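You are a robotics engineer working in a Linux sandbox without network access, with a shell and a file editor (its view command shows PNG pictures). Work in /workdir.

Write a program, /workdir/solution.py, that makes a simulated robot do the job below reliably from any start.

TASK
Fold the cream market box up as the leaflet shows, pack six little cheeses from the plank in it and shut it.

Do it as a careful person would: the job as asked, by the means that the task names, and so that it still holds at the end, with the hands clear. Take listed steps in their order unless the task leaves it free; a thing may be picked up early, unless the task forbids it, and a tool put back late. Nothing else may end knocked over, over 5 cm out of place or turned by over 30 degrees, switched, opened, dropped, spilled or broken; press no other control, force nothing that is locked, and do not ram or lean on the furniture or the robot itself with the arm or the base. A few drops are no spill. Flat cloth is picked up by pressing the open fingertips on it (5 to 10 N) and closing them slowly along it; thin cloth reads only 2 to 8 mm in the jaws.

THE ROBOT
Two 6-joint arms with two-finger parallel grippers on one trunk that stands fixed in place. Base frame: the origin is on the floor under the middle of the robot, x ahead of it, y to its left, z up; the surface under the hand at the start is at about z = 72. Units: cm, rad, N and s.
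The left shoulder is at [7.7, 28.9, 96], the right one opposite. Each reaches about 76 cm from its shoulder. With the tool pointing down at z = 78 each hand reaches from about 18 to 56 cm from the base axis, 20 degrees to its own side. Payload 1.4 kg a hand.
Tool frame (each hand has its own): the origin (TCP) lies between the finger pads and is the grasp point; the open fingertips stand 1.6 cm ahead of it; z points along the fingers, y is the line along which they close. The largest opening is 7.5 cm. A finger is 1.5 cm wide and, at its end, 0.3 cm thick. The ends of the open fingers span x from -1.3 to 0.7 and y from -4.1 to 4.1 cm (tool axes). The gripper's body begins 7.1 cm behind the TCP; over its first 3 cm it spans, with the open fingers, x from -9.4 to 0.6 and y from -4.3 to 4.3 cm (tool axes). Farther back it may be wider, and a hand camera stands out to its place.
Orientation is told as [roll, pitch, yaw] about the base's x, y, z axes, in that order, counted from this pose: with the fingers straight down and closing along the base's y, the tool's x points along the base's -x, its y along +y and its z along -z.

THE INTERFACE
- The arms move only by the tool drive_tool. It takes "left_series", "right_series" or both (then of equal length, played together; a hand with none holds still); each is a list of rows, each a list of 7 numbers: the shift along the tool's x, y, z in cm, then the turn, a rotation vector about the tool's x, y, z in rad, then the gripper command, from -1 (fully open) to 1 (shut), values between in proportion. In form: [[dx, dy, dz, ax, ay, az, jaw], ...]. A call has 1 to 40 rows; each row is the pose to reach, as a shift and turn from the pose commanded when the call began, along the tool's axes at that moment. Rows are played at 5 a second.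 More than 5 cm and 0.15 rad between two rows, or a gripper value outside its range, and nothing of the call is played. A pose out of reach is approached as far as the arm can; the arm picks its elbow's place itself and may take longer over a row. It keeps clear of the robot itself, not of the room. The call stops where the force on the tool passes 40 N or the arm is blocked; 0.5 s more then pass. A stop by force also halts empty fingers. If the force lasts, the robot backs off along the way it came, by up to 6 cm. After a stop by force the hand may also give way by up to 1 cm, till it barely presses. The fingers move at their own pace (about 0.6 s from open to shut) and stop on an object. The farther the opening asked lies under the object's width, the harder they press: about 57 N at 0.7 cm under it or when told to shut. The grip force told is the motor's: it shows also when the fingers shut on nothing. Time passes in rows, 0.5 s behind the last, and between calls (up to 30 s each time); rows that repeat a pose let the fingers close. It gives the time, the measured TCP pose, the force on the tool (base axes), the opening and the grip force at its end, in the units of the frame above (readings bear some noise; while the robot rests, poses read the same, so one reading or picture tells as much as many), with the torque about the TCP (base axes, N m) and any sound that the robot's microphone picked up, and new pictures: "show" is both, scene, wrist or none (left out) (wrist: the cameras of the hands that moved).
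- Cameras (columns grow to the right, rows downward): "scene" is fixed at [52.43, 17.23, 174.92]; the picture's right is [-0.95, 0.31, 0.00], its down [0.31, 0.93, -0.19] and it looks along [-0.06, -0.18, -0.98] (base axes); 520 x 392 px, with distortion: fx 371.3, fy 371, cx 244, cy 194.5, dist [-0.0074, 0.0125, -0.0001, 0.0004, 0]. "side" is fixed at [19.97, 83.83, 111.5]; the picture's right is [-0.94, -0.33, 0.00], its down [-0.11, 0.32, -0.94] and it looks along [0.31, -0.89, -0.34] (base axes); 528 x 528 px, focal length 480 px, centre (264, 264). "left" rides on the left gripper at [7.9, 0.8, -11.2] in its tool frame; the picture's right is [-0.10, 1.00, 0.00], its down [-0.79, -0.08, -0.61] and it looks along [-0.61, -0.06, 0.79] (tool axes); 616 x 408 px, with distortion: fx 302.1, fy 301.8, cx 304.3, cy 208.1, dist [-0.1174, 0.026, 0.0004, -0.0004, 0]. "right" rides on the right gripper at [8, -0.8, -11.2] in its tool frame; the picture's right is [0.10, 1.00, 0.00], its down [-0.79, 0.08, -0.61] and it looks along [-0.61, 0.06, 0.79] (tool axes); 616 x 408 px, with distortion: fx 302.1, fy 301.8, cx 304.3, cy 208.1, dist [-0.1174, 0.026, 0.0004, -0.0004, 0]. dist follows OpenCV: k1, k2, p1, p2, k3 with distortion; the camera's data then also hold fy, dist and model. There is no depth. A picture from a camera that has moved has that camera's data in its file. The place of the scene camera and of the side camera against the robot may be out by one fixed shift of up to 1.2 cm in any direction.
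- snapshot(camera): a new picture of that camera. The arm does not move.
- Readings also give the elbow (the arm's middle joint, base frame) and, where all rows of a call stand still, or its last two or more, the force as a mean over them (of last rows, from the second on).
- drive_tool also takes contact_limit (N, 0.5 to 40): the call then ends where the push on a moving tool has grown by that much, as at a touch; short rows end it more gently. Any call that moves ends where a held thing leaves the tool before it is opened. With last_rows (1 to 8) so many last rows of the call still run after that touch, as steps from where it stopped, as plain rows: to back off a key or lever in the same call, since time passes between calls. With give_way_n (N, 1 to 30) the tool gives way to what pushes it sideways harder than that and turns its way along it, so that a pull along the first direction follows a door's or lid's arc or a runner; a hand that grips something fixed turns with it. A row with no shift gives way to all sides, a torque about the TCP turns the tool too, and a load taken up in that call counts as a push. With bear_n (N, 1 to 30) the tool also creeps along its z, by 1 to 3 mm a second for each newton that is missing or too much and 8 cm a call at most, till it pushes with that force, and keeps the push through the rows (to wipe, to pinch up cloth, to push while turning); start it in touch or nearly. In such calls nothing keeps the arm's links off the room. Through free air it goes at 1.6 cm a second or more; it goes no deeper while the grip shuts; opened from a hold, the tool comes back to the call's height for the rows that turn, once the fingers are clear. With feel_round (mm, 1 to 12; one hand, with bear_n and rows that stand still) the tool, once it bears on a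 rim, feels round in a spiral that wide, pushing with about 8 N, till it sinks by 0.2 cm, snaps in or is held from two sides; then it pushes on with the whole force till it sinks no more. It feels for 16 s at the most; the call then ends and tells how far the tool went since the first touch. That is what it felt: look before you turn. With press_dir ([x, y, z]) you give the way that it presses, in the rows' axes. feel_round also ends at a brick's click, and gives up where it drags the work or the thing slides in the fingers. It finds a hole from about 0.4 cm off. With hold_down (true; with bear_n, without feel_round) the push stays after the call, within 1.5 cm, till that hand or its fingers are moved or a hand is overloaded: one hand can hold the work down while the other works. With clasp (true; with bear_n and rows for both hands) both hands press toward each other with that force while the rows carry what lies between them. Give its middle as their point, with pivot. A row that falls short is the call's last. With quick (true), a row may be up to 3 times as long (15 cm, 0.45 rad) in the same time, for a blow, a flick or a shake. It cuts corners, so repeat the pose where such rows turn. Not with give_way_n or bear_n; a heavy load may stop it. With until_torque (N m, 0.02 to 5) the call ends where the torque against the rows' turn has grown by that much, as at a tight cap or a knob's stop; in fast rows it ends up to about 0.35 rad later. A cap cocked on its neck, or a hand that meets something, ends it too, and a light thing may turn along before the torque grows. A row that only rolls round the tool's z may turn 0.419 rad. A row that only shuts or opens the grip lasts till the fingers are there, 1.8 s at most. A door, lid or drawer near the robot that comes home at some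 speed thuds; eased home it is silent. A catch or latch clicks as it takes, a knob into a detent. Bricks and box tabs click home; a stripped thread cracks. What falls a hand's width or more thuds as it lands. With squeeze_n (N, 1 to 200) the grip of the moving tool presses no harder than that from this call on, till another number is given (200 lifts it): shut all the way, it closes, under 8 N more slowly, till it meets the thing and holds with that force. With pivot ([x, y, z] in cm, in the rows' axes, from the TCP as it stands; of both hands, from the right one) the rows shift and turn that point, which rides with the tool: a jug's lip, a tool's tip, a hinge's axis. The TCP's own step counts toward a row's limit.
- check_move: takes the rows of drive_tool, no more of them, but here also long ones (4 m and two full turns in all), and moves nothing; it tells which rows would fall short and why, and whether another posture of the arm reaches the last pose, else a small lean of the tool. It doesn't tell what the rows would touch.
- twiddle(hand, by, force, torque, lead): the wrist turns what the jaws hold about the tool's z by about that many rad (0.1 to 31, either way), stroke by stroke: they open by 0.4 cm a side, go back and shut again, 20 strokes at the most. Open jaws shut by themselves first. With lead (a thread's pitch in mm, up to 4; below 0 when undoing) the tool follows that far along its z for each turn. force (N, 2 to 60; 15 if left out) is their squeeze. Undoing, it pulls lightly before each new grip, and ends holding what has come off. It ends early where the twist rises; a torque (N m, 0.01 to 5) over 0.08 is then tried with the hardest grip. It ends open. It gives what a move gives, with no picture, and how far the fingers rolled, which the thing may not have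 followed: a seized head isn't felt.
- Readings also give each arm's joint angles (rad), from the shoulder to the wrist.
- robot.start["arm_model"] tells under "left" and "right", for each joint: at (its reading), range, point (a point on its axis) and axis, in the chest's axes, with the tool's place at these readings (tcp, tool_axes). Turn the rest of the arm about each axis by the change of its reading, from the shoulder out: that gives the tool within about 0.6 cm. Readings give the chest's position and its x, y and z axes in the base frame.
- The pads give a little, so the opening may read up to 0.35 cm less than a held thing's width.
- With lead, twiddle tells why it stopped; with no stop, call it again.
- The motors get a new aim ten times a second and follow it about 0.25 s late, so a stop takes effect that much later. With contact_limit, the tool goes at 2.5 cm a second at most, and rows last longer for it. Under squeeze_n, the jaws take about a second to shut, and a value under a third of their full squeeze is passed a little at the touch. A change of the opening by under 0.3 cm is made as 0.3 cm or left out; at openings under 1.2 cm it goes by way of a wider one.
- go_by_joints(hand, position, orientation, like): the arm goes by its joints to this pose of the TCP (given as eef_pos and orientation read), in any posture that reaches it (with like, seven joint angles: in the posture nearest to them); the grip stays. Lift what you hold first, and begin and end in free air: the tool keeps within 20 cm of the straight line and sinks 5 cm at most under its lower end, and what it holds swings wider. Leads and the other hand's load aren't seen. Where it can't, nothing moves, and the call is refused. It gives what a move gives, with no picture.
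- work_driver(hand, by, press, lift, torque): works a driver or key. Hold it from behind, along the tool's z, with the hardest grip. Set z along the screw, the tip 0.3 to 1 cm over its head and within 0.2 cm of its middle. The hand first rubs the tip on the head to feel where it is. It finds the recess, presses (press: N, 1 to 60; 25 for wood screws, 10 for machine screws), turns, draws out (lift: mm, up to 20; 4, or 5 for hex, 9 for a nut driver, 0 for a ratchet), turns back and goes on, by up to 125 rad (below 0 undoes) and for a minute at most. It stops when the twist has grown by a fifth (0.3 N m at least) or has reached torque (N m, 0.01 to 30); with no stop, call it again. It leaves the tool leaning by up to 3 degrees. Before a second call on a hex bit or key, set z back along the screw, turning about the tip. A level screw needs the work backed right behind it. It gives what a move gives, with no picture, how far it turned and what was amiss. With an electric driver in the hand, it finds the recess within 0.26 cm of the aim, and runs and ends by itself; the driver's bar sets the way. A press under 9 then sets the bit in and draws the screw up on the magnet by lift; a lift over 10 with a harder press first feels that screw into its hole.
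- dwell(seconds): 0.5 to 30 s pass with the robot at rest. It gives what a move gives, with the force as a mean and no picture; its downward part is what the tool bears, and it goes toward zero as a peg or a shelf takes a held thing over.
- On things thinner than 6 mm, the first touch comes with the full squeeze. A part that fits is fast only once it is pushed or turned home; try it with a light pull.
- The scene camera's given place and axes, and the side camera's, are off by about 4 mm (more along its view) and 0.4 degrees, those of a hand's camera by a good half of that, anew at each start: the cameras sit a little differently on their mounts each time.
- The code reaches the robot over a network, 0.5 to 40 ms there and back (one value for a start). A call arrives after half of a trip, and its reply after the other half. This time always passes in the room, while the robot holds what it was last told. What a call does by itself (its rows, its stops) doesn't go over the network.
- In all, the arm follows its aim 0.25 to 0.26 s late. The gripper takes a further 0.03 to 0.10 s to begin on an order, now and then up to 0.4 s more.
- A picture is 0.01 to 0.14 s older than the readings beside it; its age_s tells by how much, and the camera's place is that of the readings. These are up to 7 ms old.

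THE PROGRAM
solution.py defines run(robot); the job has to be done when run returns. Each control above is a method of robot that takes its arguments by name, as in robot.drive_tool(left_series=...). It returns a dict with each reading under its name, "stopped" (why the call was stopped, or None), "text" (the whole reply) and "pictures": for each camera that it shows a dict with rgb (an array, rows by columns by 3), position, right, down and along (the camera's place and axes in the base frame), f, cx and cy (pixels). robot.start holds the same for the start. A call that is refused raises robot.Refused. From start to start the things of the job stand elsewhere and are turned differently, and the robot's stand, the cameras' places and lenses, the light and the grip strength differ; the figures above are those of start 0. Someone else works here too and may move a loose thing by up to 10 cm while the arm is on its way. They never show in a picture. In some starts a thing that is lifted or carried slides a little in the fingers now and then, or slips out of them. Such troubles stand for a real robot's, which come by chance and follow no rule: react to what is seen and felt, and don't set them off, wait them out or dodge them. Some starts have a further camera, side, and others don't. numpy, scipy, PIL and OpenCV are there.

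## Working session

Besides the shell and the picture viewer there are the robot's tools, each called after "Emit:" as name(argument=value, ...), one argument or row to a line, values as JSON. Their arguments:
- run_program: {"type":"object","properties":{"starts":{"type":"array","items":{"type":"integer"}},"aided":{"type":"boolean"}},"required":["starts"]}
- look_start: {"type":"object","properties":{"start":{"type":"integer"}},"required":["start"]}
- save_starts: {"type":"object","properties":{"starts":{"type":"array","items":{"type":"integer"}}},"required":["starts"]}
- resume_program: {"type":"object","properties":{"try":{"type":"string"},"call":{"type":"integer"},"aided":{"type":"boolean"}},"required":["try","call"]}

Start 0 reads:
time_s: 0.0
left_eef_pos: [31.57, 11.32, 98.52]
left_orientation: [0.002, -0.009, -0.004]
left_force: [0.9, -0.5, 0.8]
left_wrist_torque: [-0.02, -0.02, 0.0]
left_grip_width: 7.49
left_finger_force: 0.2
left_joint angles: [0.56, 0.307, 0.0, 1.447, 1.381, 1.576, 0.557]
left_elbow: [14.49, 24.69, 121.19]
right_eef_pos: [36.1, -16.6, 93.26]
right_orientation: [-0.002, -0.014, 0.0]
right_force: [-0.4, -0.4, -0.1]
right_wrist_torque: [0.01, 0.0, 0.0]
right_grip_width: 7.49
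right_finger_force: 0.0
right_joint angles: [0.374, 0.375, 0.0, 1.564, 1.19, 1.578, 0.374]
right_elbow: [16.91, -25.71, 120.6]
chest position: [0.0, 0.0, 96.0]
chest axes: [[1.0, 0.0, 0.0], [0.0, 1.0, 0.0], [0.0, 0.0, 1.0]]
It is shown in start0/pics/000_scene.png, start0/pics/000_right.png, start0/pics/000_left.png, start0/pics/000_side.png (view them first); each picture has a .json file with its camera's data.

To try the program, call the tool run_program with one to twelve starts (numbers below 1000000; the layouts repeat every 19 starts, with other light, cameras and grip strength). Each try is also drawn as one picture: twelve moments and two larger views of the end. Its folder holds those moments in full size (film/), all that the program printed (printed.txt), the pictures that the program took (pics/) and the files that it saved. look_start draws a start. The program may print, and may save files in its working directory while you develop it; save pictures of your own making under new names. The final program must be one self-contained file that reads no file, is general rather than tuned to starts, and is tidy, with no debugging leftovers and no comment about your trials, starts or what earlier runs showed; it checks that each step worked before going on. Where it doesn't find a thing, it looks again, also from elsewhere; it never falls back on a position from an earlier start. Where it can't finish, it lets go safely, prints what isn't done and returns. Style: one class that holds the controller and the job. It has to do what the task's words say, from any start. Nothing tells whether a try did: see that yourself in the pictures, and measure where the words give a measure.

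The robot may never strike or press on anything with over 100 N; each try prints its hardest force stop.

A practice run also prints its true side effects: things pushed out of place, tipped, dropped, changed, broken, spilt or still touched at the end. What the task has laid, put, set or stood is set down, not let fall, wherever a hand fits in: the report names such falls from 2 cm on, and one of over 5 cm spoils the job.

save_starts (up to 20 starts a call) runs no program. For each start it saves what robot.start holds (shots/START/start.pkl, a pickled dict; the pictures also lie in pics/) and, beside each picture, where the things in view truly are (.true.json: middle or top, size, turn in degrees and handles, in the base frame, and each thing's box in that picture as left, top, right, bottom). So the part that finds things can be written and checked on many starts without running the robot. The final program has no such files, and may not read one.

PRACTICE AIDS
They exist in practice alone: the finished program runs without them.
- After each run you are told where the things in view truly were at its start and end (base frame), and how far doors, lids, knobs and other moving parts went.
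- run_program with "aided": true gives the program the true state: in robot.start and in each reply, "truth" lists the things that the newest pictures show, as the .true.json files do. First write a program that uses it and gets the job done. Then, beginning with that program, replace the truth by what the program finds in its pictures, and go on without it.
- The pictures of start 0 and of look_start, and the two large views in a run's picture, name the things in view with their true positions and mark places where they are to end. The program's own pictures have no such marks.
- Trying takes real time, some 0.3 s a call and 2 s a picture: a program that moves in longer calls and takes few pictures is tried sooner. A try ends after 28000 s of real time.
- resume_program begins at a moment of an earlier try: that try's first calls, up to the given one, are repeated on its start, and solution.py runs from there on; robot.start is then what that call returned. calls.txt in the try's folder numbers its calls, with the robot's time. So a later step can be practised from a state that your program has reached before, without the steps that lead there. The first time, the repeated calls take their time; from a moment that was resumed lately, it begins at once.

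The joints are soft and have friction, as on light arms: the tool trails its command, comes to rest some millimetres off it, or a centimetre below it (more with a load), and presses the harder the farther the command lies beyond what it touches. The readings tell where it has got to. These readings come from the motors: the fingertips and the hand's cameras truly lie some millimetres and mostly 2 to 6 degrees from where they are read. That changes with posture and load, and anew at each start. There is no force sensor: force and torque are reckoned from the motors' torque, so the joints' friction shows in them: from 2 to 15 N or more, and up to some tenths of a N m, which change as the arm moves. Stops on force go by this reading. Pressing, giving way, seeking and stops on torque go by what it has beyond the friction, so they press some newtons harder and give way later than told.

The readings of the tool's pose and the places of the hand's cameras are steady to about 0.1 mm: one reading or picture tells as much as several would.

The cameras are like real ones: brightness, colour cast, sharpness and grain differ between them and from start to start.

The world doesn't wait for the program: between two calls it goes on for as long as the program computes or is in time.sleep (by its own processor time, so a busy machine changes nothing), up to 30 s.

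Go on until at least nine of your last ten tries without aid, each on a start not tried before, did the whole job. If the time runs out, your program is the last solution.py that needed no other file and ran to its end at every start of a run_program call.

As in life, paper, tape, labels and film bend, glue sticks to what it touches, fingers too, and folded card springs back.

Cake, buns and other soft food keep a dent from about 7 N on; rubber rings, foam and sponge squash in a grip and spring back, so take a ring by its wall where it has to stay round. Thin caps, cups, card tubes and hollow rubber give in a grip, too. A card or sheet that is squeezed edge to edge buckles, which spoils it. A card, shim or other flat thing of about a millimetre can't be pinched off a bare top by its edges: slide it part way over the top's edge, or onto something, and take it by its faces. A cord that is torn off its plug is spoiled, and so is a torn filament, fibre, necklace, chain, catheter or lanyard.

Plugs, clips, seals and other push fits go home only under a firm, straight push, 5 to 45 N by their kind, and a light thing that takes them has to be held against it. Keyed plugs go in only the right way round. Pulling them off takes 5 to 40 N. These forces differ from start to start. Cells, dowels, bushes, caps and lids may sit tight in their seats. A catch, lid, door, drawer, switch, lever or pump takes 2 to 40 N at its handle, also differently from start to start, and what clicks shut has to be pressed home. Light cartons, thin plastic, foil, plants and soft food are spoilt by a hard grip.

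```bash
cd /workdir; ls -laR . | head -50; for f in start0/pics/*.json; do echo $f; cat $f; echo; done; nproc; free -g; python3 -c "import cv2, scipy, numpy; print(cv2.__version__, scipy.__version__, numpy.__version__)"; pip list 2>/dev/null
```

```text
.:
total 16
drwxr-xr-x  4 agent agent 4096 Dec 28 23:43 .
drwxr-xr-x 22 root  root  4096 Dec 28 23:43 ..
drwxr-xr-x  2 agent agent 4096 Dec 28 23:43 pics
drwxr-xr-x  3 agent agent 4096 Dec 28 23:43 start0

./pics:
total 8
drwxr-xr-x 2 agent agent 4096 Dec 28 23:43 .
drwxr-xr-x 4 agent agent 4096 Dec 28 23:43 ..

./start0:
total 12
drwxr-xr-x 3 agent agent 4096 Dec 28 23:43 .
drwxr-xr-x 4 agent agent 4096 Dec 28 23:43 ..
drwxr-xr-x 2 agent agent 4096 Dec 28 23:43 pics

./start0/pics:
total 1488
drwxr-xr-x 2 agent agent   4096 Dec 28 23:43 .
drwxr-xr-x 3 agent agent   4096 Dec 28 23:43 ..
-rw-r--r-- 1 agent agent    275 Jan  1  1970 000_left.json
-rw-r--r-- 1 agent agent 374421 Jan  1  1970 000_left.png
-rw-r--r-- 1 agent agent    275 Jan  1  1970 000_right.json
-rw-r--r-- 1 agent agent 376300 Jan  1  1970 000_right.png
-rw-r--r-- 1 agent agent    275 Jan  1  1970 000_scene.json
-rw-r--r-- 1 agent agent 323366 Jan  1  1970 000_scene.png
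-rw-r--r-- 1 agent agent    195 Jan  1  1970 000_side.json
-rw-r--r-- 1 agent agent 421766 Jan  1  1970 000_side.png
start0/pics/000_left.json
{"position": [23.43, 12.22, 109.55], "right": [0.0988, 0.9952, 0.0032], "down": [0.7821, -0.0795, 0.6181], "along": [0.6153, -0.0585, -0.7861], "f": 302.1, "cx": 304.3, "cy": 208.1, "fy": 301.8, "dist": [-0.1174, 0.026, 0.0004, -0.0004, 0], "model": "radial", "age_s": 0.076}
start0/pics/000_right.json
{"position": [28.02, -17.41, 104.25], "right": [-0.0991, 0.995, -0.0015], "down": [0.7786, 0.0785, 0.6226], "along": [0.6197, 0.0605, -0.7825], "f": 302.1, "cx": 304.3, "cy": 208.1, "fy": 301.8, "dist": [-0.1174, 0.026, 0.0004, -0.0004, 0], "model": "radial", "age_s": 0.085}
start0/pics/000_scene.json
{"position": [52.43, 17.23, 174.92], "right": [-0.9505, 0.3107, 0.0], "down": [0.3051, 0.9335, -0.1885], "along": [-0.0586, -0.1792, -0.9821], "f": 371.3, "cx": 244.0, "cy": 194.5, "fy": 371.0, "dist": [-0.0074, 0.0125, -0.0001, 0.0004, 0], "model": "radial", "age_s": 0.097}
start0/pics/000_side.json
{"position": [19.97, 83.83, 111.5], "right": [-0.9435, -0.3313, 0.0], "down": [-0.114, 0.3247, -0.9389], "along": [0.3111, -0.8859, -0.3442], "f": 480.2, "cx": 264.0, "cy": 264.0, "age_s": 0.103}
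2
               total        used        free      shared  buff/cache   available
Mem:               3           0           3           0           0           3
Swap:              0           0           0
4.12.0 1.16.1 2.3.5
```

View /workdir/start0/pics/000_scene.png

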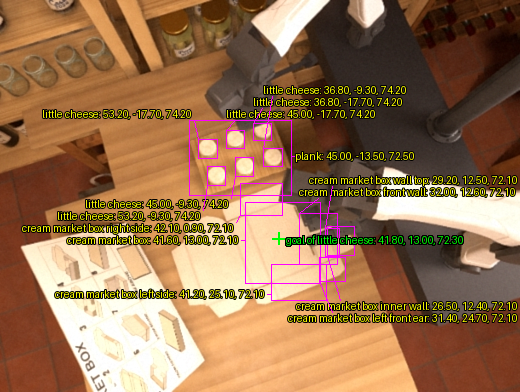

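View /workdir/start0/pics/000_right.png

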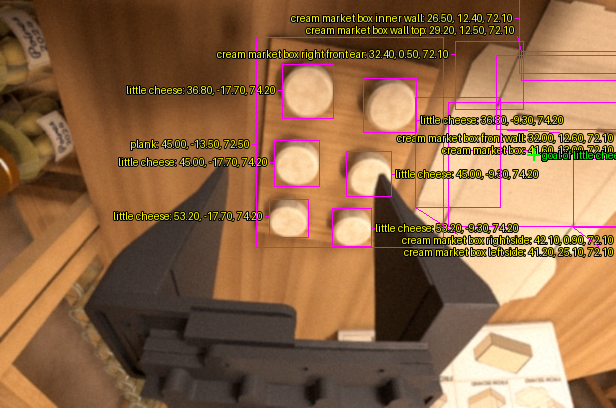

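View /workdir/start0/pics/000_left.png

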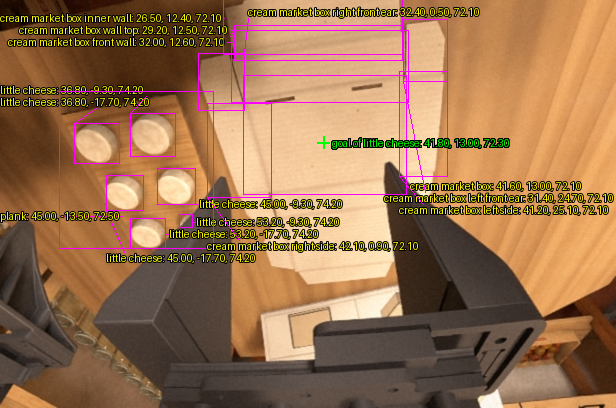

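View /workdir/start0/pics/000_side.png

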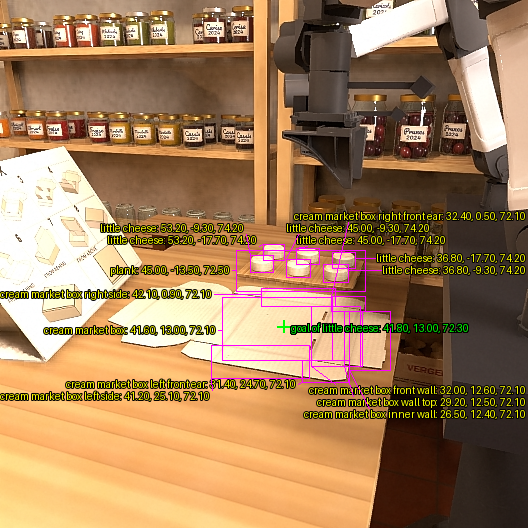

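Emit:
save_starts(
  starts=[0,1,2,3,4,5,6,7,8,9,10,11,12,13,14,15,16,17,18],
)

```text
shots/0: start.pkl, pics/000_scene.true.json, pics/000_right.true.json, pics/000_left.true.json, pics/000_side.true.json
shots/1: start.pkl, pics/000_scene.true.json, pics/000_right.true.json, pics/000_left.true.json, pics/000_side.true.json
shots/2: start.pkl, pics/000_scene.true.json, pics/000_right.true.json, pics/000_left.true.json, pics/000_side.true.json
shots/3: start.pkl, pics/000_scene.true.json, pics/000_right.true.json, pics/000_left.true.json, pics/000_side.true.json
shots/4: start.pkl, pics/000_scene.true.json, pics/000_right.true.json, pics/000_left.true.json, pics/000_side.true.json
shots/5: start.pkl, pics/000_scene.true.json, pics/000_right.true.json, pics/000_left.true.json, pics/000_side.true.json
shots/6: start.pkl, pics/000_scene.true.json, pics/000_right.true.json, pics/000_left.true.json, pics/000_side.true.json
shots/7: start.pkl, pics/000_scene.true.json, pics/000_right.true.json, pics/000_left.true.json, pics/000_side.true.json
shots/8: start.pkl, pics/000_scene.true.json, pics/000_right.true.json, pics/000_left.true.json, pics/000_side.true.json
shots/9: start.pkl, pics/000_scene.true.json, pics/000_right.true.json, pics/000_left.true.json, pics/000_side.true.json
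shots/10: start.pkl, pics/000_scene.true.json, pics/000_right.true.json, pics/000_left.true.json, pics/000_side.true.json
shots/11: start.pkl, pics/000_scene.true.json, pics/000_right.true.json, pics/000_left.true.json, pics/000_side.true.json
shots/12: start.pkl, pics/000_scene.true.json, pics/000_right.true.json, pics/000_left.true.json, pics/000_side.true.json
shots/13: start.pkl, pics/000_scene.true.json, pics/000_right.true.json, pics/000_left.true.json, pics/000_side.true.json
shots/14: start.pkl, pics/000_scene.true.json, pics/000_right.true.json, pics/000_left.true.json, pics/000_side.true.json
shots/15: start.pkl, pics/000_scene.true.json, pics/000_right.true.json, pics/000_left.true.json, pics/000_side.true.json
shots/16: start.pkl, pics/000_scene.true.json, pics/000_right.true.json, pics/000_left.true.json, pics/000_side.true.json
shots/17: start.pkl, pics/000_scene.true.json, pics/000_right.true.json, pics/000_left.true.json, pics/000_side.true.json
shots/18: start.pkl, pics/000_scene.true.json, pics/000_right.true.json, pics/000_left.true.json, pics/000_side.true.json
```

```bash
cd /workdir; ls shots/0/pics; for c in scene side left; do cat shots/0/pics/000_$c.true.json; echo; done | cut -c1-4000; python3 -c "
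import pickle
d=pickle.load(open('shots/0/start.pkl','rb'))
for k,v in d.items():
    if k=='pictures': print({c:list(v[c].keys()) for c in v})
    else: print(k, repr(v)[:2500])
"
```

```text
000_left.json
000_left.png
000_left.true.json
000_right.json
000_right.png
000_right.true.json
000_scene.json
000_scene.png
000_scene.true.json
000_side.json
000_side.png
000_side.true.json
{"time_s": 0.0, "things": [{"name": "cream market box", "centre": [41.6, 13.0, 72.1], "size": [19.3, 14.3, 0.3], "yaw": -88.0, "tilt": 0, "foot_top_z": [72.0, 72.3], "box": [245, 202, 320, 283]}, {"name": "little cheese", "centre": [45.0, -17.7, 74.2], "size": [5.1, 5.1, 2.4], "yaw": 120.0, "tilt": 0, "foot_top_z": [73.0, 75.4], "box": [226, 130, 244, 148]}, {"name": "cream market box inside", "top": [41.8, 13.0, 72.3], "size": [16.6, 10.6], "yaw": -88.0}, {"name": "little cheese", "centre": [36.8, -17.7, 74.2], "size": [5.1, 5.1, 2.4], "yaw": -5.0, "tilt": 0, "foot_top_z": [73.0, 75.4], "box": [253, 123, 271, 140]}, {"name": "little cheese", "centre": [36.8, -9.3, 74.2], "size": [5.1, 5.1, 2.4], "yaw": -59.0, "tilt": 0, "foot_top_z": [73.0, 75.4], "box": [263, 148, 282, 166]}, {"name": "little cheese", "centre": [53.2, -17.7, 74.2], "size": [5.1, 5.1, 2.4], "yaw": 66.0, "tilt": 0, "foot_top_z": [73.0, 75.4], "box": [198, 139, 217, 158]}, {"name": "little cheese", "centre": [45.0, -9.3, 74.2], "size": [5.1, 5.1, 2.4], "yaw": -162.0, "tilt": 0, "foot_top_z": [73.0, 75.4], "box": [235, 157, 253, 176]}, {"name": "little cheese", "centre": [53.2, -9.3, 74.2], "size": [5.1, 5.1, 2.4], "yaw": -56.0, "tilt": 0, "foot_top_z": [73.0, 75.4], "box": [207, 166, 225, 185]}, {"name": "plank", "centre": [45.0, -13.5, 72.5], "size": [17.0, 25.0, 1.0], "yaw": -90.0, "tilt": 0, "foot_top_z": [72.0, 73.0], "box":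 [189, 120, 291, 195]}, {"name": "cream market box front wall", "centre": [32.0, 12.6, 72.1], "moves": "turns", "axis": [-0.04, 1.0, 0.0], "pivot": [34.5, 12.7, 72.1], "now": -0.0, "shut_open": [90.0, 0.0], "box": [299, 213, 337, 264]}, {"name": "cream market box wall top", "centre": [29.2, 12.5, 72.1], "moves": "turns", "axis": [-0.04, 1.0, 0.0], "pivot": [29.6, 12.5, 72.1], "now": 0.0, "shut_open": [90.0, 0.0], "box": [325, 228, 339, 256]}, {"name": "cream market box inner wall", "centre": [26.5, 12.4, 72.1], "handles": [[24.9, 12.4, 72.1]], "moves": "turns", "axis": [-0.04, 1.0, 0.0], "pivot": [28.9, 12.5, 72.1], "now": 0.0, "shut_open": [90.0, 0.0], "box": [327, 226, 354, 255]}, {"name": "cream market box right front ear", "centre": [32.4, 0.5, 72.1], "handles": [[30.1, 0.9, 72.1]], "moves": "turns", "axis": [-0.04, 1.0, 0.0], "pivot": [35.3, 0.6, 72.1], "now": -0.0, "shut_open": [90.0, 0.0]}, {"name": "cream market box right side", "centre": [42.1, 0.9, 72.1], "moves": "turns", "axis": [-1.0, -0.04, 0.0], "pivot": [42.0, 3.4, 72.1], "now": 0.0, "shut_open": [90.0, 0.0], "box": [240, 183, 282, 215]}, {"name": "cream market box left front ear", "centre": [31.4, 24.7, 72.1], "handles": [[29.2, 23.6, 72.1]], "moves": "turns", "axis": [-0.04, 1.0, 0.0], "pivot": [34.3, 24.9, 72.1], "now": -0.0, "shut_open": [90.0, 0.0], "box": [319, 257, 345, 281]}, {"name": "cream market box left side", "centre": [41.2, 25.1, 72.1], "moves": "turns", "axis": [1.0, 0.04, 0.0], "pivot": [41.3, 22.6, 72.1], "now": -0.0, "shut_open": [90.0, 0.0], "box": [271, 264, 326, 300]}]}
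{"time_s": 0.0, "things": [{"name": "cream market box", "centre": [41.6, 13.0, 72.1], "size": [19.3, 14.3, 0.3], "yaw": -88.0, "tilt": 0, "foot_top_z": [72.0, 72.3], "box": [222, 297, 332, 360]}, {"name": "little cheese", "centre": [45.0, -17.7, 74.2], "size": [5.1, 5.1, 2.4], "yaw": 120.0, "tilt": 0, "foot_top_z": [73.0, 75.4], "box": [296, 248, 319, 264]}, {"name": "cream market box inside", "top": [41.8, 13.0, 72.3], "size": [16.6, 10.6], "yaw": -88.0}, {"name": "little cheese", "centre": [36.8, -17.7, 74.2], "size": [5.1, 5.1, 2.4], "yaw": -5.0, "tilt": 0, "foot_top_z": [73.0, 75.4], "box": [332, 252, 355, 268]}, {"name": "little cheese", "centre": [36.8, -9.3, 74.2], "size": [5.1, 5.1, 2.4], "yaw": -59.0, "tilt": 0, "foot_top_z": [73.0, 75.4], "box": [323, 264, 348, 282]}, {"name": "little cheese", "centre": [53.2, -17.7, 74.2], "size": [5.1, 5.1, 2.4], "yaw": 66.0, "tilt": 0, "foot_top_z": [73.0, 75.4], "box": [263, 244, 284, 260]}, {"name": "little cheese", "centre": [45.0, -9.3, 74.2], "size": [5.1, 5.1, 2.4], "yaw": -162.0, "tilt": 0, "foot_top_z": [73.0, 75.4], "box": [286, 259, 310, 277]}, {"name": "little cheese", "centre": [53.2, -9.3, 74.2], "size": [5.1, 5.1, 2.4], "yaw": -56.0, "tilt": 0, "foot_top_z": [73.0, 75.4], "box": [250, 255, 273, 272]}, {"name": "plank", "centre": [45.0, -13.5, 72.5], "size": [17.0, 25.0, 1.0], "yaw": -90.0, "tilt": 0, "foot_top_z": [72.0, 73.0], "box": [236, 250, 365, 291]}, {"name": "cream market box front wall", "centre": [32.0, 12.6, 72.1], "moves": "turns", "axis": [-0.04, 1.0, 0.0], "pivot": [34.5, 12.7, 72.1], "now": -0.0, "shut_open": [90.0, 0.0], "box": [311, 306, 360, 366]}, {"name": "cream market box wall top", "centre": [29.2, 12.5, 72.1], "moves": "turns", "axis": [-0.04, 1.0, 0.0], "pivot": [29.6, 12.5, 72.1], "now":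 0.0, "shut_open": [90.0, 0.0], "box": [344, 311, 362, 366]}, {"name": "cream market box inner wall", "centre": [26.5, 12.4, 72.1], "handles": [[24.9, 12.4, 72.1]], "moves": "turns", "axis": [-0.04, 1.0, 0.0], "pivot": [28.9, 12.5, 72.1], "now": 0.0, "shut_open": [90.0, 0.0], "box": [349, 311, 390, 370]}, {"name": "cream market box right front ear", "centre": [32.4, 0.5, 72.1], "handles": [[30.1, 0.9, 72.1]], "moves": "turns", "axis": [-0.04, 1.0, 0.0], "pivot": [35.3, 0.6, 72.1], "now": -0.0, "shut_open": [90.0, 0.0], "box": [331, 296, 365, 311]}, {"name": "cream market box right side", "centre": [42.1, 0.9, 72.1], "moves": "turns", "axis": [-1.0, -0.04, 0.0], "pivot": [42.0, 3.4, 72.1], "now": 0.0, "shut_open": [90.0, 0.0], "box": [261, 288, 335, 306]}, {"name": "cream market box left front ear", "centre": [31.4, 24.7, 72.1], "handles": [[29.2, 23.6, 72.1]], "moves": "turns", "axis": [-0.04, 1.0, 0.0], "pivot": [34.3, 24.9, 72.1], "now": -0.0, "shut_open": [90.0, 0.0], "box": [302, 360, 349, 382]}, {"name": "cream market box left side", "centre": [41.2, 25.1, 72.1], "moves": "turns", "axis": [1.0, 0.04, 0.0], "pivot": [41.3, 22.6, 72.1], "now": -0.0, "shut_open": [90.0, 0.0], "box": [211, 345, 309, 378]}]}
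{"time_s": 0.0, "things": [{"name": "cream market box", "centre": [41.6, 13.0, 72.1], "size": [19.3, 14.3, 0.3], "yaw": -88.0, "tilt": 0, "foot_top_z": [72.0, 72.3], "box": [243, 75, 406, 194]}, {"name": "little cheese", "centre": [45.0, -17.7, 74.2], "size": [5.1, 5.1, 2.4], "yaw": 120.0, "tilt": 0, "foot_top_z": [73.0, 75.4], "box": [106, 175, 143, 210]}, {"name": "cream market box inside", "top": [41.8, 13.0, 72.3], "size": [16.6, 10.6], "yaw": -88.0}, {"name": "little cheese", "centre": [36.8, -17.7, 74.2], "size": [5.1, 5.1, 2.4], "yaw": -5.0, "tilt": 0, "foot_top_z": [73.0, 75.4], "box": [74, 123, 119, 163]}, {"name": "little cheese", "centre": [36.8, -9.3, 74.2], "size": [5.1, 5.1, 2.4], "yaw": -59.0, "tilt": 0, "foot_top_z": [73.0, 75.4], "box": [130, 113, 175, 156]}, {"name": "little cheese", "centre": [53.2, -17.7, 74.2], "size": [5.1, 5.1, 2.4], "yaw": 66.0, "tilt": 0, "foot_top_z": [73.0, 75.4], "box": [130, 218, 165, 248]}, {"name": "little cheese", "centre": [45.0, -9.3, 74.2], "size": [5.1, 5.1, 2.4], "yaw": -162.0, "tilt": 0, "foot_top_z": [73.0, 75.4], "box": [157, 168, 195, 204]}, {"name": "little cheese", "centre": [53.2, -9.3, 74.2], "size": [5.1, 5.1, 2.4], "yaw": -56.0, "tilt": 0, "foot_top_z": [73.0, 75.4], "box": [179, 214, 192, 227]}, {"name": "plank", "centre": [45.0, -13.5, 72.5], "size": [17.0, 25.0, 1.0], "yaw": -90.0, "tilt": 0, "foot_top_z": [72.0, 73.0], "box": [59, 91, 213, 248]}, {"name": "cream market box front wall", "centre": [32.0, 12.6, 72.1], "moves": "turns", "axis": [-0.04, 1.0, 0.0], "pivot": [34.5, 12.7, 72.1], "now": -0.0, "shut_open": [90.0, 0.0], "box": [231, 30, 408, 102]}, {"name": "cream market box wall top", "centre": [29.2, 12.5, 72.1], "moves": "turns", "axis": [-0.04, 1.0, 0.0], "pivot": [29.6, 12.5, 72.1], "now": 0.0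, "shut_open": [90.0, 0.0], "box": [234, 25, 402, 60]}, {"name": "cream market box inner wall", "centre": [26.5, 12.4, 72.1], "handles": [[24.9, 12.4, 72.1]], "moves": "turns", "axis": [-0.04, 1.0, 0.0], "pivot": [28.9, 12.5, 72.1], "now": 0.0, "shut_open": [90.0, 0.0], "box": [223, -16, 402, 54]}, {"name": "cream market box right front ear", "centre": [32.4, 0.5, 72.1], "handles": [[30.1, 0.9, 72.1]], "moves": "turns", "axis": [-0.04, 1.0, 0.0], "pivot": [35.3, 0.6, 72.1], "now": -0.0, "shut_open": [90.0, 0.0], "box": [198, 53, 244, 110]}, {"name": "cream market box right side", "centre": [42.1, 0.9, 72.1], "moves": "turns", "axis": [-1.0, -0.04, 0.0], "pivot": [42.0, 3.4, 72.1], "now": 0.0, "shut_open": [90.0, 0.0], "box": [207, 103, 271, 197]}, {"name": "cream market box left front ear", "centre": [31.4, 24.7, 72.1], "handles": [[29.2, 23.6, 72.1]], "moves": "turns", "axis": [-0.04, 1.0, 0.0], "pivot": [34.3, 24.9, 72.1], "now": -0.0, "shut_open": [90.0, 0.0], "box": [403, 19, 447, 81]}, {"name": "cream market box left side", "centre": [41.2, 25.1, 72.1], "moves": "turns", "axis": [1.0, 0.04, 0.0], "pivot": [41.3, 22.6, 72.1], "now": -0.0, "shut_open": [90.0, 0.0], "box": [399, 71, 447, 176]}]}
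stopped None
text 'time_s: 0.0\nleft_eef_pos: [31.57, 11.32, 98.52]\nleft_orientation: [0.002, -0.009, -0.004]\nleft_force: [0.9, -0.5, 0.8]\nleft_wrist_torque: [-0.02, -0.02, 0.0]\nleft_grip_width: 7.49\nleft_finger_force: 0.2\nleft_joint angles: [0.56, 0.307, 0.0, 1.447, 1.381, 1.576, 0.557]\nleft_elbow: [14.49, 24.69, 121.19]\nright_eef_pos: [36.1, -16.6, 93.26]\nright_orientation: [-0.002, -0.014, 0.0]\nright_force: [-0.4, -0.4, -0.1]\nright_wrist_torque: [0.01, 0.0, 0.0]\nright_grip_width: 7.49\nright_finger_force: 0.0\nright_joint angles: [0.374, 0.375, 0.0, 1.564, 1.19, 1.578, 0.374]\nright_elbow: [16.91, -25.71, 120.6]\nchest position: [0.0, 0.0, 96.0]\nchest axes: [[1.0, 0.0, 0.0], [0.0, 1.0, 0.0], [0.0, 0.0, 1.0]]'
time_s 0.0
left_eef_pos [31.57, 11.32, 98.52]
left_orientation [0.002, -0.009, -0.004]
left_force [0.9, -0.5, 0.8]
left_wrist_torque [-0.02, -0.02, 0.0]
left_grip_width 7.49
left_finger_force 0.2
left_joint angles [0.56, 0.307, 0.0, 1.447, 1.381, 1.576, 0.557]
left_elbow [14.49, 24.69, 121.19]
right_eef_pos [36.1, -16.6, 93.26]
right_orientation [-0.002, -0.014, 0.0]
right_force [-0.4, -0.4, -0.1]
right_wrist_torque [0.01, 0.0, 0.0]
right_grip_width 7.49
right_finger_force 0.0
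right_joint angles [0.374, 0.375, 0.0, 1.564, 1.19, 1.578, 0.374]
right_elbow [16.91, -25.71, 120.6]
chest position [0.0, 0.0, 96.0]
chest axes [[1.0, 0.0, 0.0], [0.0, 1.0, 0.0], [0.0, 0.0, 1.0]]
{'scene': ['position', 'right', 'down', 'along', 'f', 'cx', 'cy', 'fy', 'dist', 'model', 'age_s', 'rgb'], 'right': ['position', 'right', 'down', 'along', 'f', 'cx', 'cy', 'fy', 'dist', 'model', 'age_s', 'rgb'], 'left': ['position', 'right', 'down', 'along', 'f', 'cx', 'cy', 'fy', 'dist', 'model', 'age_s', 'rgb'], 'side': ['position', 'right', 'down', 'along', 'f', 'cx', 'cy', 'age_s', 'rgb']}
arm_model {'left': {'at': [0.56043, 0.30735, 0.00017, 1.4474, 1.38056, 1.57656, 0.55746], 'range': [[-2.58309, 3.01942], [-1.53589, 2.05949], [0.0, 0.0], [0.03491, 3.05433], [-1.53589, 1.53589], [0.03491, 3.10669], [-2.05949, 2.05949]], 'point': [[6.0, 30.0, -4.09], [7.69, 28.93, 0.0], [7.69, 28.93, 0.0], [14.46, 24.69, 25.16], [35.79, 11.3, 26.58], [39.18, 9.18, 19.2], [35.86, 11.29, 15.65]], 'axis': [[0.0, 0.0, -1.0], [0.5315, 0.8471, 0.0], [0.0, 0.0, 0.0], [0.5315, 0.8471, 0.0], [0.5315, 0.8471, 0.0], [0.847, -0.5315, 0.0062], [-0.0083, -0.0015, 1.0]], 'slides': [False, False, False, False, False, False, False], 'tcp': [31.57, 11.32, 2.51], 'tool_axes': [[-1.0, 0.0028, -0.0083], [0.0028, 1.0, 0.0015], [0.0083, 0.0015, -1.0]]}, 'right': {'at': [0.37367, 0.37559, 0.0, 1.56329, 1.19014, 1.57708, 0.3735], 'range': [[-2.58309, 3.01942], [-1.53589, 2.05949], [0.0, 0.0], [0.03491, 3.05433], [-1.53589, 1.53589], [0.03491, 3.10669], [-2.05949, 2.05949]], 'point': [[6.0, -30.0, -4.09], [7.86, -29.27, 0.0], [7.86, -29.27, 0.0], [16.88, -25.73, 24.56], [40.17, -16.6, 21.34], [43.94, -15.13, 13.99], [40.31, -16.58, 10.41]], 'axis': [[0.0, 0.0, 1.0], [-0.365, 0.931, 0.0], [0.0, 0.0, 0.0], [-0.365, 0.931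, 0.0], [-0.365, 0.931, 0.0], [-0.9309, -0.3649, -0.0125], [0.014, -0.0013, -0.9999]], 'slides': [False, False, False, False, False, False, False], 'tcp': [36.09, -16.59, -2.75], 'tool_axes': [[-0.9999, -0.0001, -0.014], [0.0, 1.0, -0.0013], [0.014, -0.0013, -0.9999]]}}
```

```bash
cd /workdir; mkdir -p tmp; python3 -c "
from PIL import Image
for c in ['scene','side','left','right']:
    im=Image.open(f'shots/0/pics/000_{c}.png'); im.resize((im.width*2,im.height*2),Image.LANCZOS).save(f'tmp/s0_{c}.png')
W=Image.new('RGB',(520*4,392*5))
for i in range(19):
    im=Image.open(f'shots/{i}/pics/000_scene.png'); print(i, im.size)
    W.paste(im.resize((520,392)),((i%4)*520,(i//4)*392))
W.save('tmp/all_scene.png')
"
```

```text
0 (520, 392)
1 (520, 392)
2 (520, 392)
3 (520, 392)
4 (520, 392)
5 (520, 392)
6 (520, 392)
7 (520, 392)
8 (520, 392)
9 (520, 392)
10 (520, 392)
11 (520, 392)
12 (520, 392)
13 (520, 392)
14 (520, 392)
15 (520, 392)
16 (520, 392)
17 (520, 392)
18 (520, 392)
```

View /workdir/tmp/s0_scene.png

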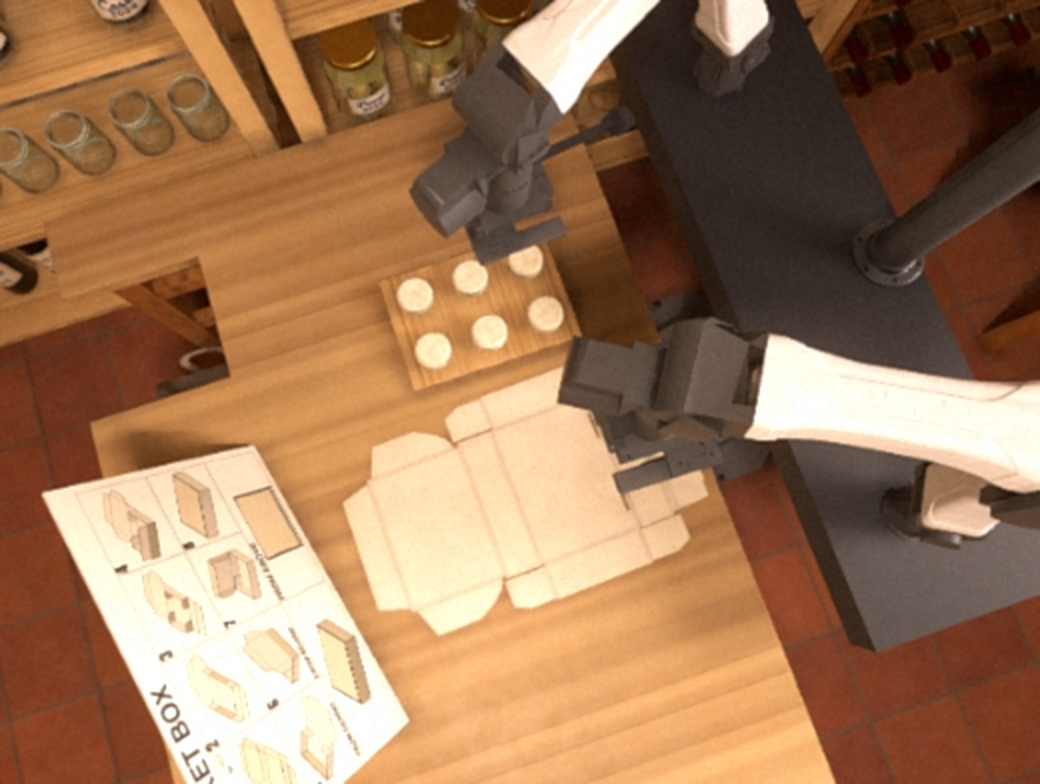

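View /workdir/tmp/all_scene.png

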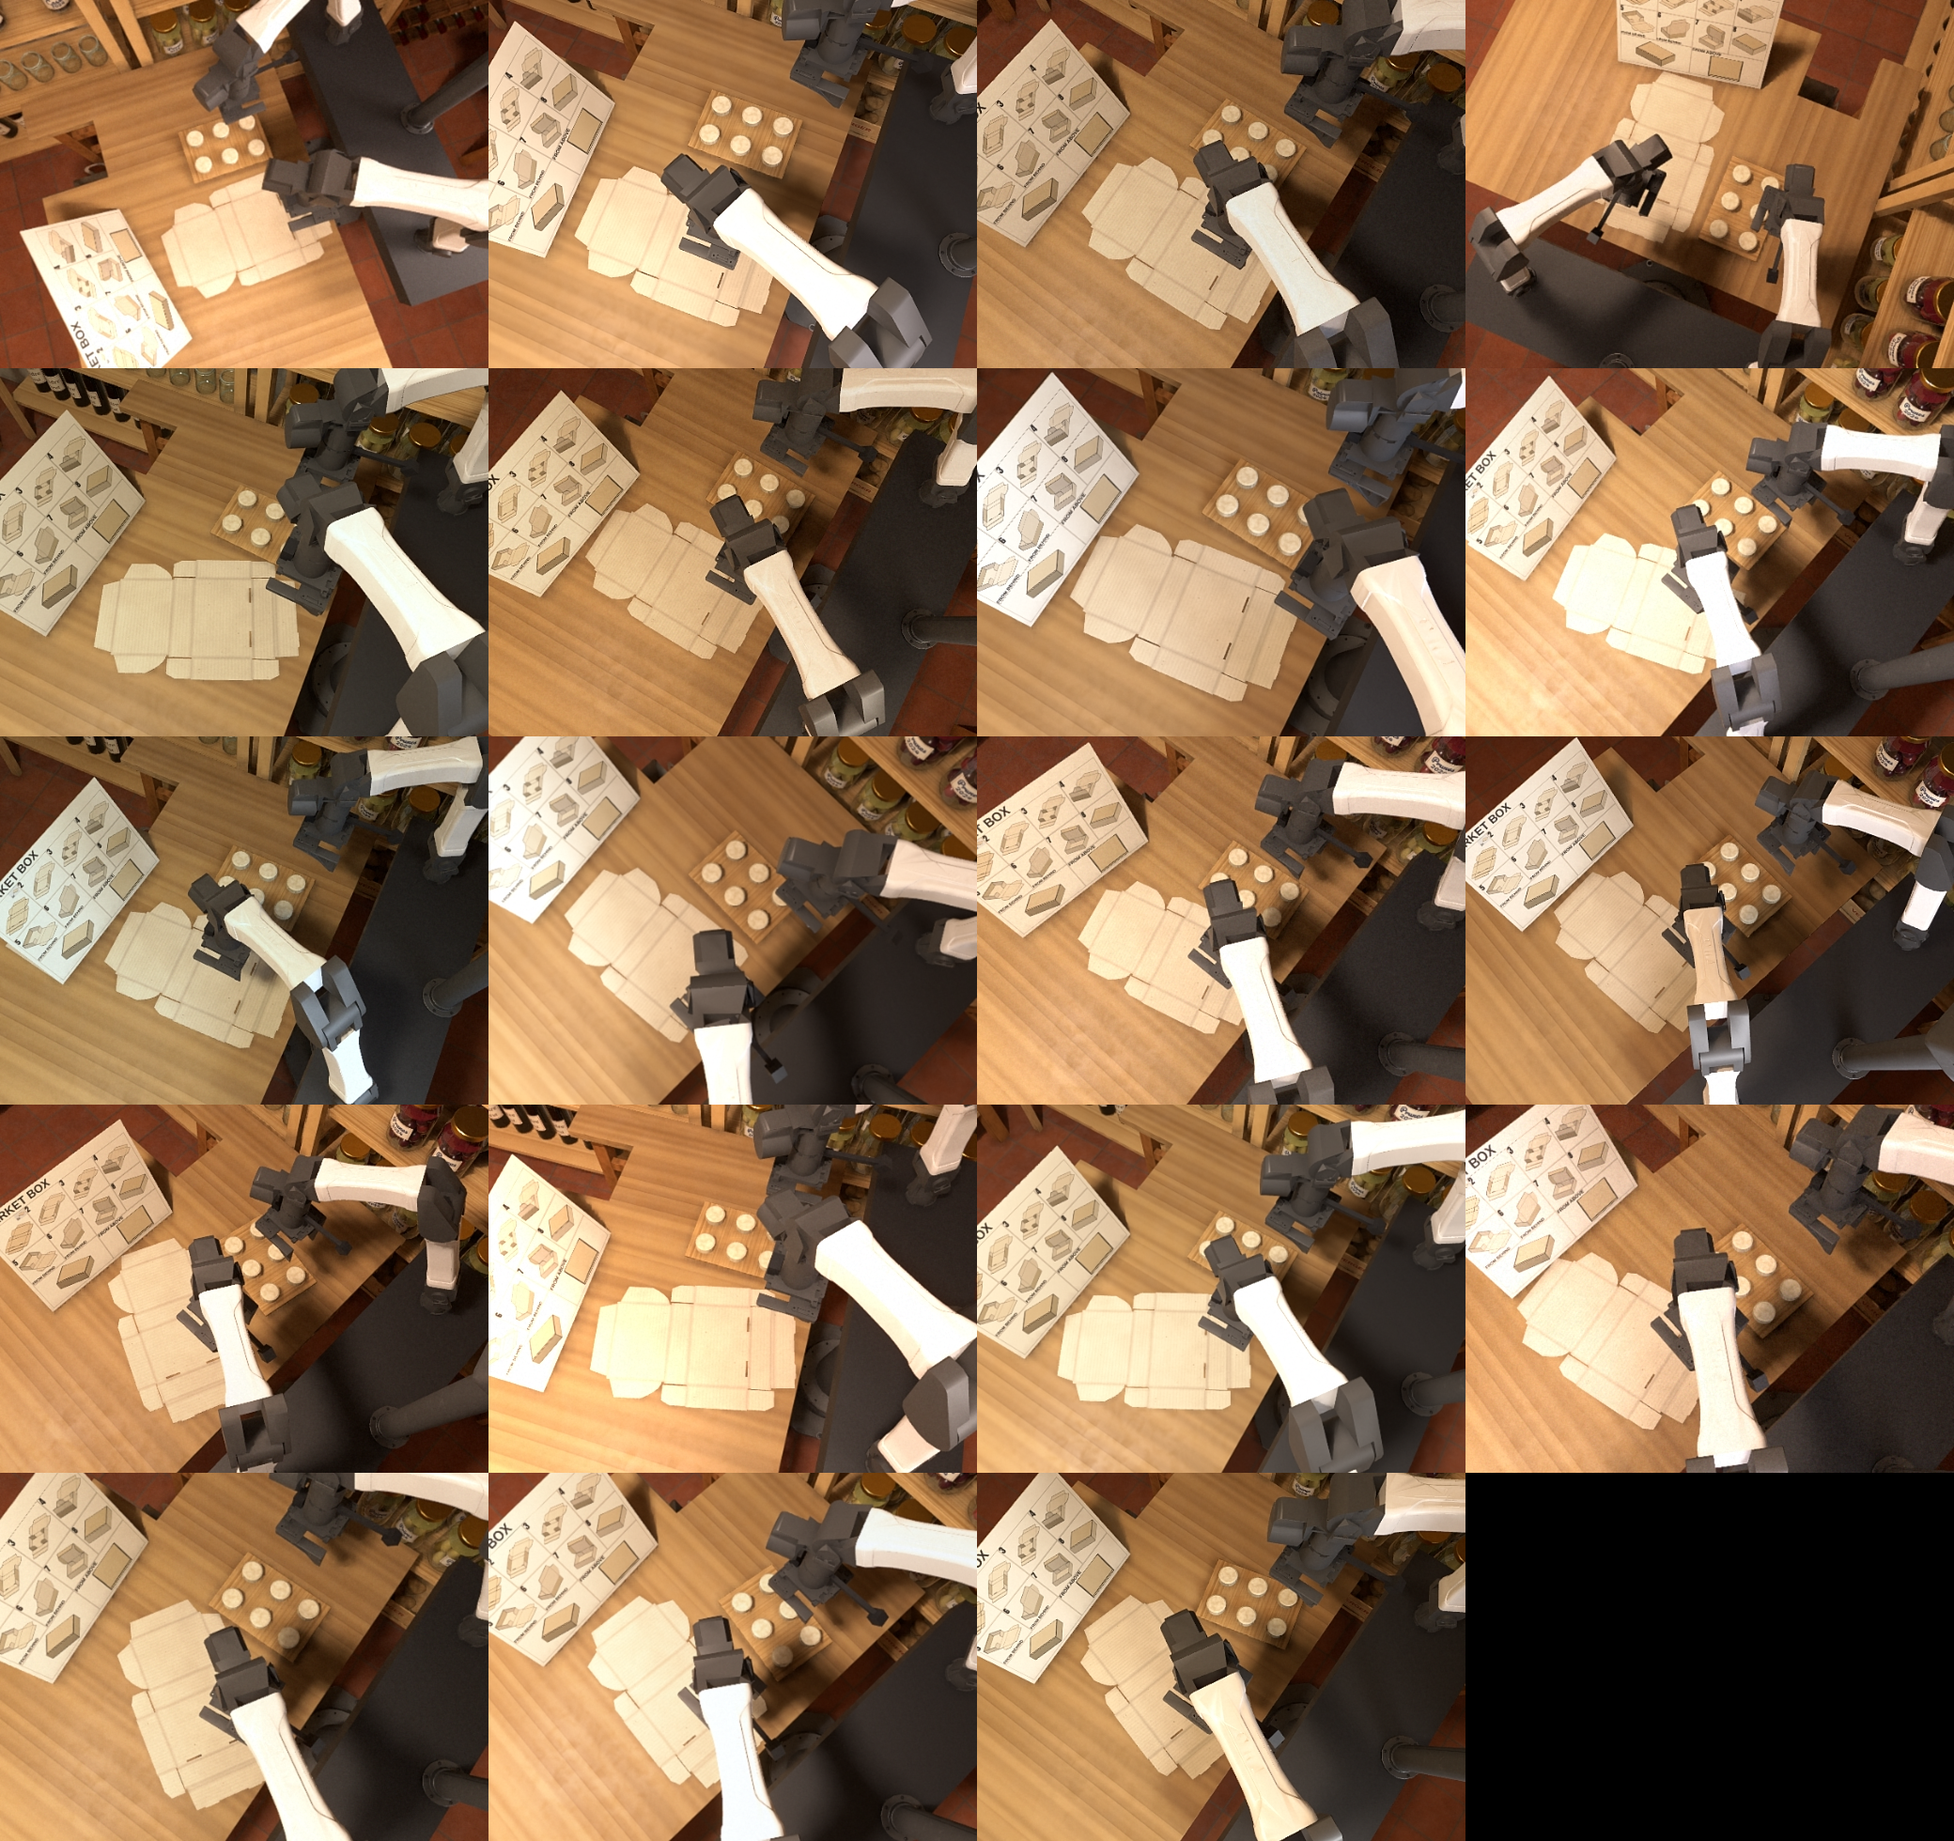

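```bash
cd /workdir; python3 -c "
import json,pickle,glob
for i in range(19):
    T={}
    ch=set()
    for f in glob.glob(f'shots/{i}/pics/*.true.json'):
        for t in json.load(open(f))['things']:
            if t['name']=='little cheese': ch.add((tuple(t['centre']),tuple(t['size'])))
            else: T[t['name']]=t
    b=T['cream market box']; p=T['plank']
    d=pickle.load(open(f'shots/{i}/start.pkl','rb'))
    print(i,b['centre'],b['size'],b['yaw'],'plank',p['centre'],p['size'],p['yaw'],len(ch),list(ch)[0][1],list(d['pictures']),[round(x) for x in d['pictures']['scene']['position']],round(d['pictures']['scene']['f']), d['chest position'], d['left_eef_pos'])
    if i==18:
        print([k for k in T])
"
```

```text
0 [41.6, 13.0, 72.1] [19.3, 14.3, 0.3] -88.0 plank [45.0, -13.5, 72.5] [17.0, 25.0, 1.0] -90.0 6 (5.1, 5.1, 2.4) ['scene', 'right', 'left', 'side'] [52, 17, 175] 371 [0.0, 0.0, 96.0] [31.57, 11.32, 98.52]Traceback (most recent call last):
  File "<string>", line 10, in <module>
    b=T['cream market box']; p=T['plank']
                               ~^^^^^^^^^
KeyError: 'plank'
```

```bash
cd /workdir; python3 -c "
import json,pickle,glob
for i in range(19):
    T={}
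    ch=set()
    for f in glob.glob(f'shots/{i}/pics/*.true.json'):
        for t in json.load(open(f))['things']:
            if t['name']=='little cheese': ch.add((tuple(t['centre']),tuple(t['size'])))
            else: T[t['name']]=t
    b=T['cream market box']; p=T.get('plank',{})
    d=pickle.load(open(f'shots/{i}/start.pkl','rb'))
    print(i,b['centre'],b['size'],b['yaw'],'plank',p.get('centre'),p.get('size'),p.get('yaw'),len(ch),list(ch)[0][1],len(d['pictures']),[round(x) for x in d['pictures']['scene']['position']],round(d['pictures']['scene']['f']), d['chest position'], d['left_eef_pos'])
    print('    ',[k.replace('cream market box','') for k in T if k not in ('cream market box','plank')][8:], sorted(c[0][:2] for c in ch))
"
```

```text
0 [41.6, 13.0, 72.1] [19.3, 14.3, 0.3] -88.0 plank [45.0, -13.5, 72.5] [17.0, 25.0, 1.0] -90.0 6 (5.1, 5.1, 2.4) 4 [52, 17, 175] 371 [0.0, 0.0, 96.0] [31.57, 11.32, 98.52]
     [] [(36.8, -17.7), (36.8, -9.3), (45.0, -17.7), (45.0, -9.3), (53.2, -17.7), (53.2, -9.3)]
1 [44.5, 17.4, 72.1] [19.3, 14.3, 0.3] -87.0 plank None None None 6 (5.1, 5.1, 2.4) 4 [36, 28, 169] 433 [-0.01, 0.0, 96.01] [36.58, 15.03, 93.28]
     [' back wall'] [(37.6, -9.6), (37.8, -18.0), (45.8, -9.4), (46.0, -17.8), (54.0, -9.1), (54.2, -17.5)]
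2 [41.8, 14.7, 72.1] [19.3, 14.3, 0.3] -87.0 plank None None None 6 (5.1, 5.1, 2.4) 4 [31, 29, 170] 441 [-0.0, -0.0, 95.99] [31.9, 10.75, 93.3]
     [' back wall'] [(38.5, -17.5), (38.7, -9.1), (46.7, -17.6), (46.9, -9.2), (54.9, -17.8), (55.1, -9.4)]
3 [44.2, 13.5, 72.1] [19.3, 14.3, 0.3] -86.0 plank [45.0, -13.5, 72.5] [17.0, 25.0, 1.0] -90.0 6 (5.1, 5.1, 2.4) 4 [25, -7, 205] 509 [0.0, 0.0, 96.0] [31.18, 11.91, 97.71]
     [] [(36.8, -17.7), (36.8, -9.3), (45.0, -17.7), (45.0, -9.3), (53.2, -17.7), (53.2, -9.3)]
4 [44.7, 12.8, 72.1] [19.3, 14.3, 0.3] -66.0 plank [44.0, -13.5, 72.5] [17.0, 25.0, 1.0] -94.0 6 (5.1, 5.1, 2.4) 4 [32, 37, 168] 438 [0.01, -0.0, 95.99] [26.37, 7.68, 97.94]
     [] [(35.5, -17.1), (36.1, -8.7), (43.7, -17.7), (44.3, -9.3), (51.9, -18.3), (52.5, -9.9)]
5 [45.1, 16.6, 72.1] [19.3, 14.3, 0.3] -91.0 plank [41.8, -13.5, 72.5] [17.0, 25.0, 1.0] -93.0 6 (5.1, 5.1, 2.4) 4 [35, 21, 176] 417 [0.0, -0.0, 96.01] [32.24, 9.08, 95.87]
     [] [(33.5, -17.3), (33.8, -8.9), (41.6, -17.7), (42.0, -9.3), (49.8, -18.1), (50.2, -9.7)]
6 [46.2, 13.8, 72.1] [19.3, 14.3, 0.3] -83.0 plank [46.3, -13.5, 72.5] [17.0, 25.0, 1.0] -94.0 6 (5.1, 5.1, 2.4) 4 [38, 27, 169] 481 [-0.03, 0.02, 96.01] [26.59, 6.25, 97.27]
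     [] [(37.8, -17.1), (38.4, -8.7), (46.0, -17.7), (46.6, -9.3), (54.1, -18.3), (54.8, -9.9)]
7 [41.6, 15.3, 72.1] [19.3, 14.3, 0.3] -66.0 plank [45.0, -13.5, 72.5] [17.0, 25.0, 1.0] -90.0 6 (5.1, 5.1, 2.4) 4 [19, 32, 203] 550 [0.01, 0.01, 96.0] [31.77, 10.57, 97.52]
     [] [(36.8, -17.7), (36.8, -9.3), (45.0, -17.7), (45.0, -9.3), (53.2, -17.7), (53.2, -9.3)]
8 [43.4, 14.0, 72.1] [19.3, 14.3, 0.3] -87.0 plank None None None 6 (5.1, 5.1, 2.4) 4 [27, 46, 200] 550 [0.01, -0.01, 96.0] [37.25, 13.43, 93.32]
     [' back wall'] [(36.8, -17.7), (36.8, -9.3), (45.0, -17.7), (45.0, -9.3), (53.2, -17.7), (53.2, -9.3)]
9 [43.1, 13.3, 72.1] [19.3, 14.3, 0.3] -83.0 plank [45.0, -13.5, 72.5] [17.0, 25.0, 1.0] -90.0 6 (5.1, 5.1, 2.4) 4 [36, 8, 175] 438 [-0.0, 0.01, 96.0] [25.85, 9.29, 100.27]
     [] [(36.8, -17.7), (36.8, -9.3), (45.0, -17.7), (45.0, -9.3), (53.2, -17.7), (53.2, -9.3)]
10 [43.0, 12.1, 72.1] [19.3, 14.3, 0.3] -76.0 plank [43.1, -13.6, 72.5] [17.0, 25.0, 1.0] -86.0 6 (5.1, 5.1, 2.4) 4 [31, 21, 174] 423 [0.01, -0.0, 95.99] [32.44, 8.08, 93.29]
     [] [(34.6, -10.0), (35.2, -18.4), (42.7, -9.4), (43.4, -17.8), (50.9, -8.8), (51.5, -17.2)]
11 [44.1, 17.1, 72.1] [19.3, 14.3, 0.3] -82.0 plank [45.0, -13.5, 72.5] [17.0, 25.0, 1.0] -90.0 6 (5.1, 5.1, 2.4) 4 [16, 28, 205] 550 [0.0, -0.0, 95.98] [32.59, 7.84, 93.31]
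     [] [(36.8, -17.7), (36.8, -9.3), (45.0, -17.7), (45.0, -9.3), (53.2, -17.7), (53.2, -9.3)]
12 [43.2, 17.0, 72.1] [19.3, 14.3, 0.3] -113.0 plank [44.5, -13.5, 72.5] [17.0, 25.0, 1.0] -100.0 6 (5.1, 5.1, 2.4) 4 [12, 34, 200] 550 [0.0, -0.01, 96.01] [30.9, 12.58, 100.3]
     [] [(35.7, -16.2), (37.2, -7.9), (43.7, -17.7), (45.2, -9.4), (51.8, -19.2), (53.3, -10.9)]
13 [41.6, 14.1, 72.1] [19.3, 14.3, 0.3] -77.0 plank [44.0, -13.5, 72.5] [17.0, 25.0, 1.0] -91.0 6 (5.1, 5.1, 2.4) 4 [36, 36, 169] 442 [0.02, -0.01, 96.0] [26.38, 7.02, 97.6]
     [] [(35.7, -17.6), (35.9, -9.2), (43.9, -17.7), (44.1, -9.3), (52.1, -17.9), (52.3, -9.5)]
14 [45.7, 16.7, 72.1] [19.3, 14.3, 0.3] -60.0 plank [45.0, -13.5, 72.5] [17.0, 25.0, 1.0] -90.0 6 (5.1, 5.1, 2.4) 4 [29, 31, 175] 440 [-0.0, -0.0, 96.01] [32.0, 8.86, 93.26]
     [] [(36.8, -17.7), (36.8, -9.3), (45.0, -17.7), (45.0, -9.3), (53.2, -17.7), (53.2, -9.3)]
15 [48.2, 17.1, 72.1] [19.3, 14.3, 0.3] -74.0 plank [42.6, -13.5, 72.5] [17.0, 25.0, 1.0] -92.0 6 (5.1, 5.1, 2.4) 4 [22, 22, 172] 472 [0.0, 0.01, 96.0] [32.28, 9.01, 96.74]
     [] [(34.3, -17.4), (34.5, -9.0), (42.5, -17.7), (42.7, -9.3), (50.7, -17.9), (50.9, -9.5)]
16 [41.3, 18.6, 72.1] [19.3, 14.3, 0.3] -121.0 plank [45.0, -13.5, 72.5] [17.0, 25.0, 1.0] -90.0 6 (5.1, 5.1, 2.4) 4 [36, 15, 171] 435 [0.01, 0.01, 96.0] [32.23, 9.69, 93.27]
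     [] [(36.8, -17.7), (36.8, -9.3), (45.0, -17.7), (45.0, -9.3), (53.2, -17.7), (53.2, -9.3)]
17 [41.6, 15.8, 72.1] [19.3, 14.3, 0.3] -93.0 plank [42.5, -13.5, 72.5] [17.0, 25.0, 1.0] -97.0 6 (5.1, 5.1, 2.4) 4 [31, 15, 171] 441 [0.0, -0.0, 96.0] [32.14, 9.65, 93.26]
     [] [(33.8, -16.6), (34.9, -8.2), (42.0, -17.6), (43.1, -9.3), (50.1, -18.7), (51.2, -10.4)]
18 [42.3, 17.7, 72.1] [19.3, 14.3, 0.3] -105.0 plank [41.7, -13.8, 72.5] [17.0, 25.0, 1.0] -76.0 6 (5.1, 5.1, 2.4) 4 [31, 19, 172] 423 [-0.02, -0.0, 96.0] [31.01, 12.99, 99.25]
     [] [(32.7, -11.7), (34.8, -19.9), (40.7, -9.7), (42.7, -17.9), (48.6, -7.7), (50.7, -15.9)]
```

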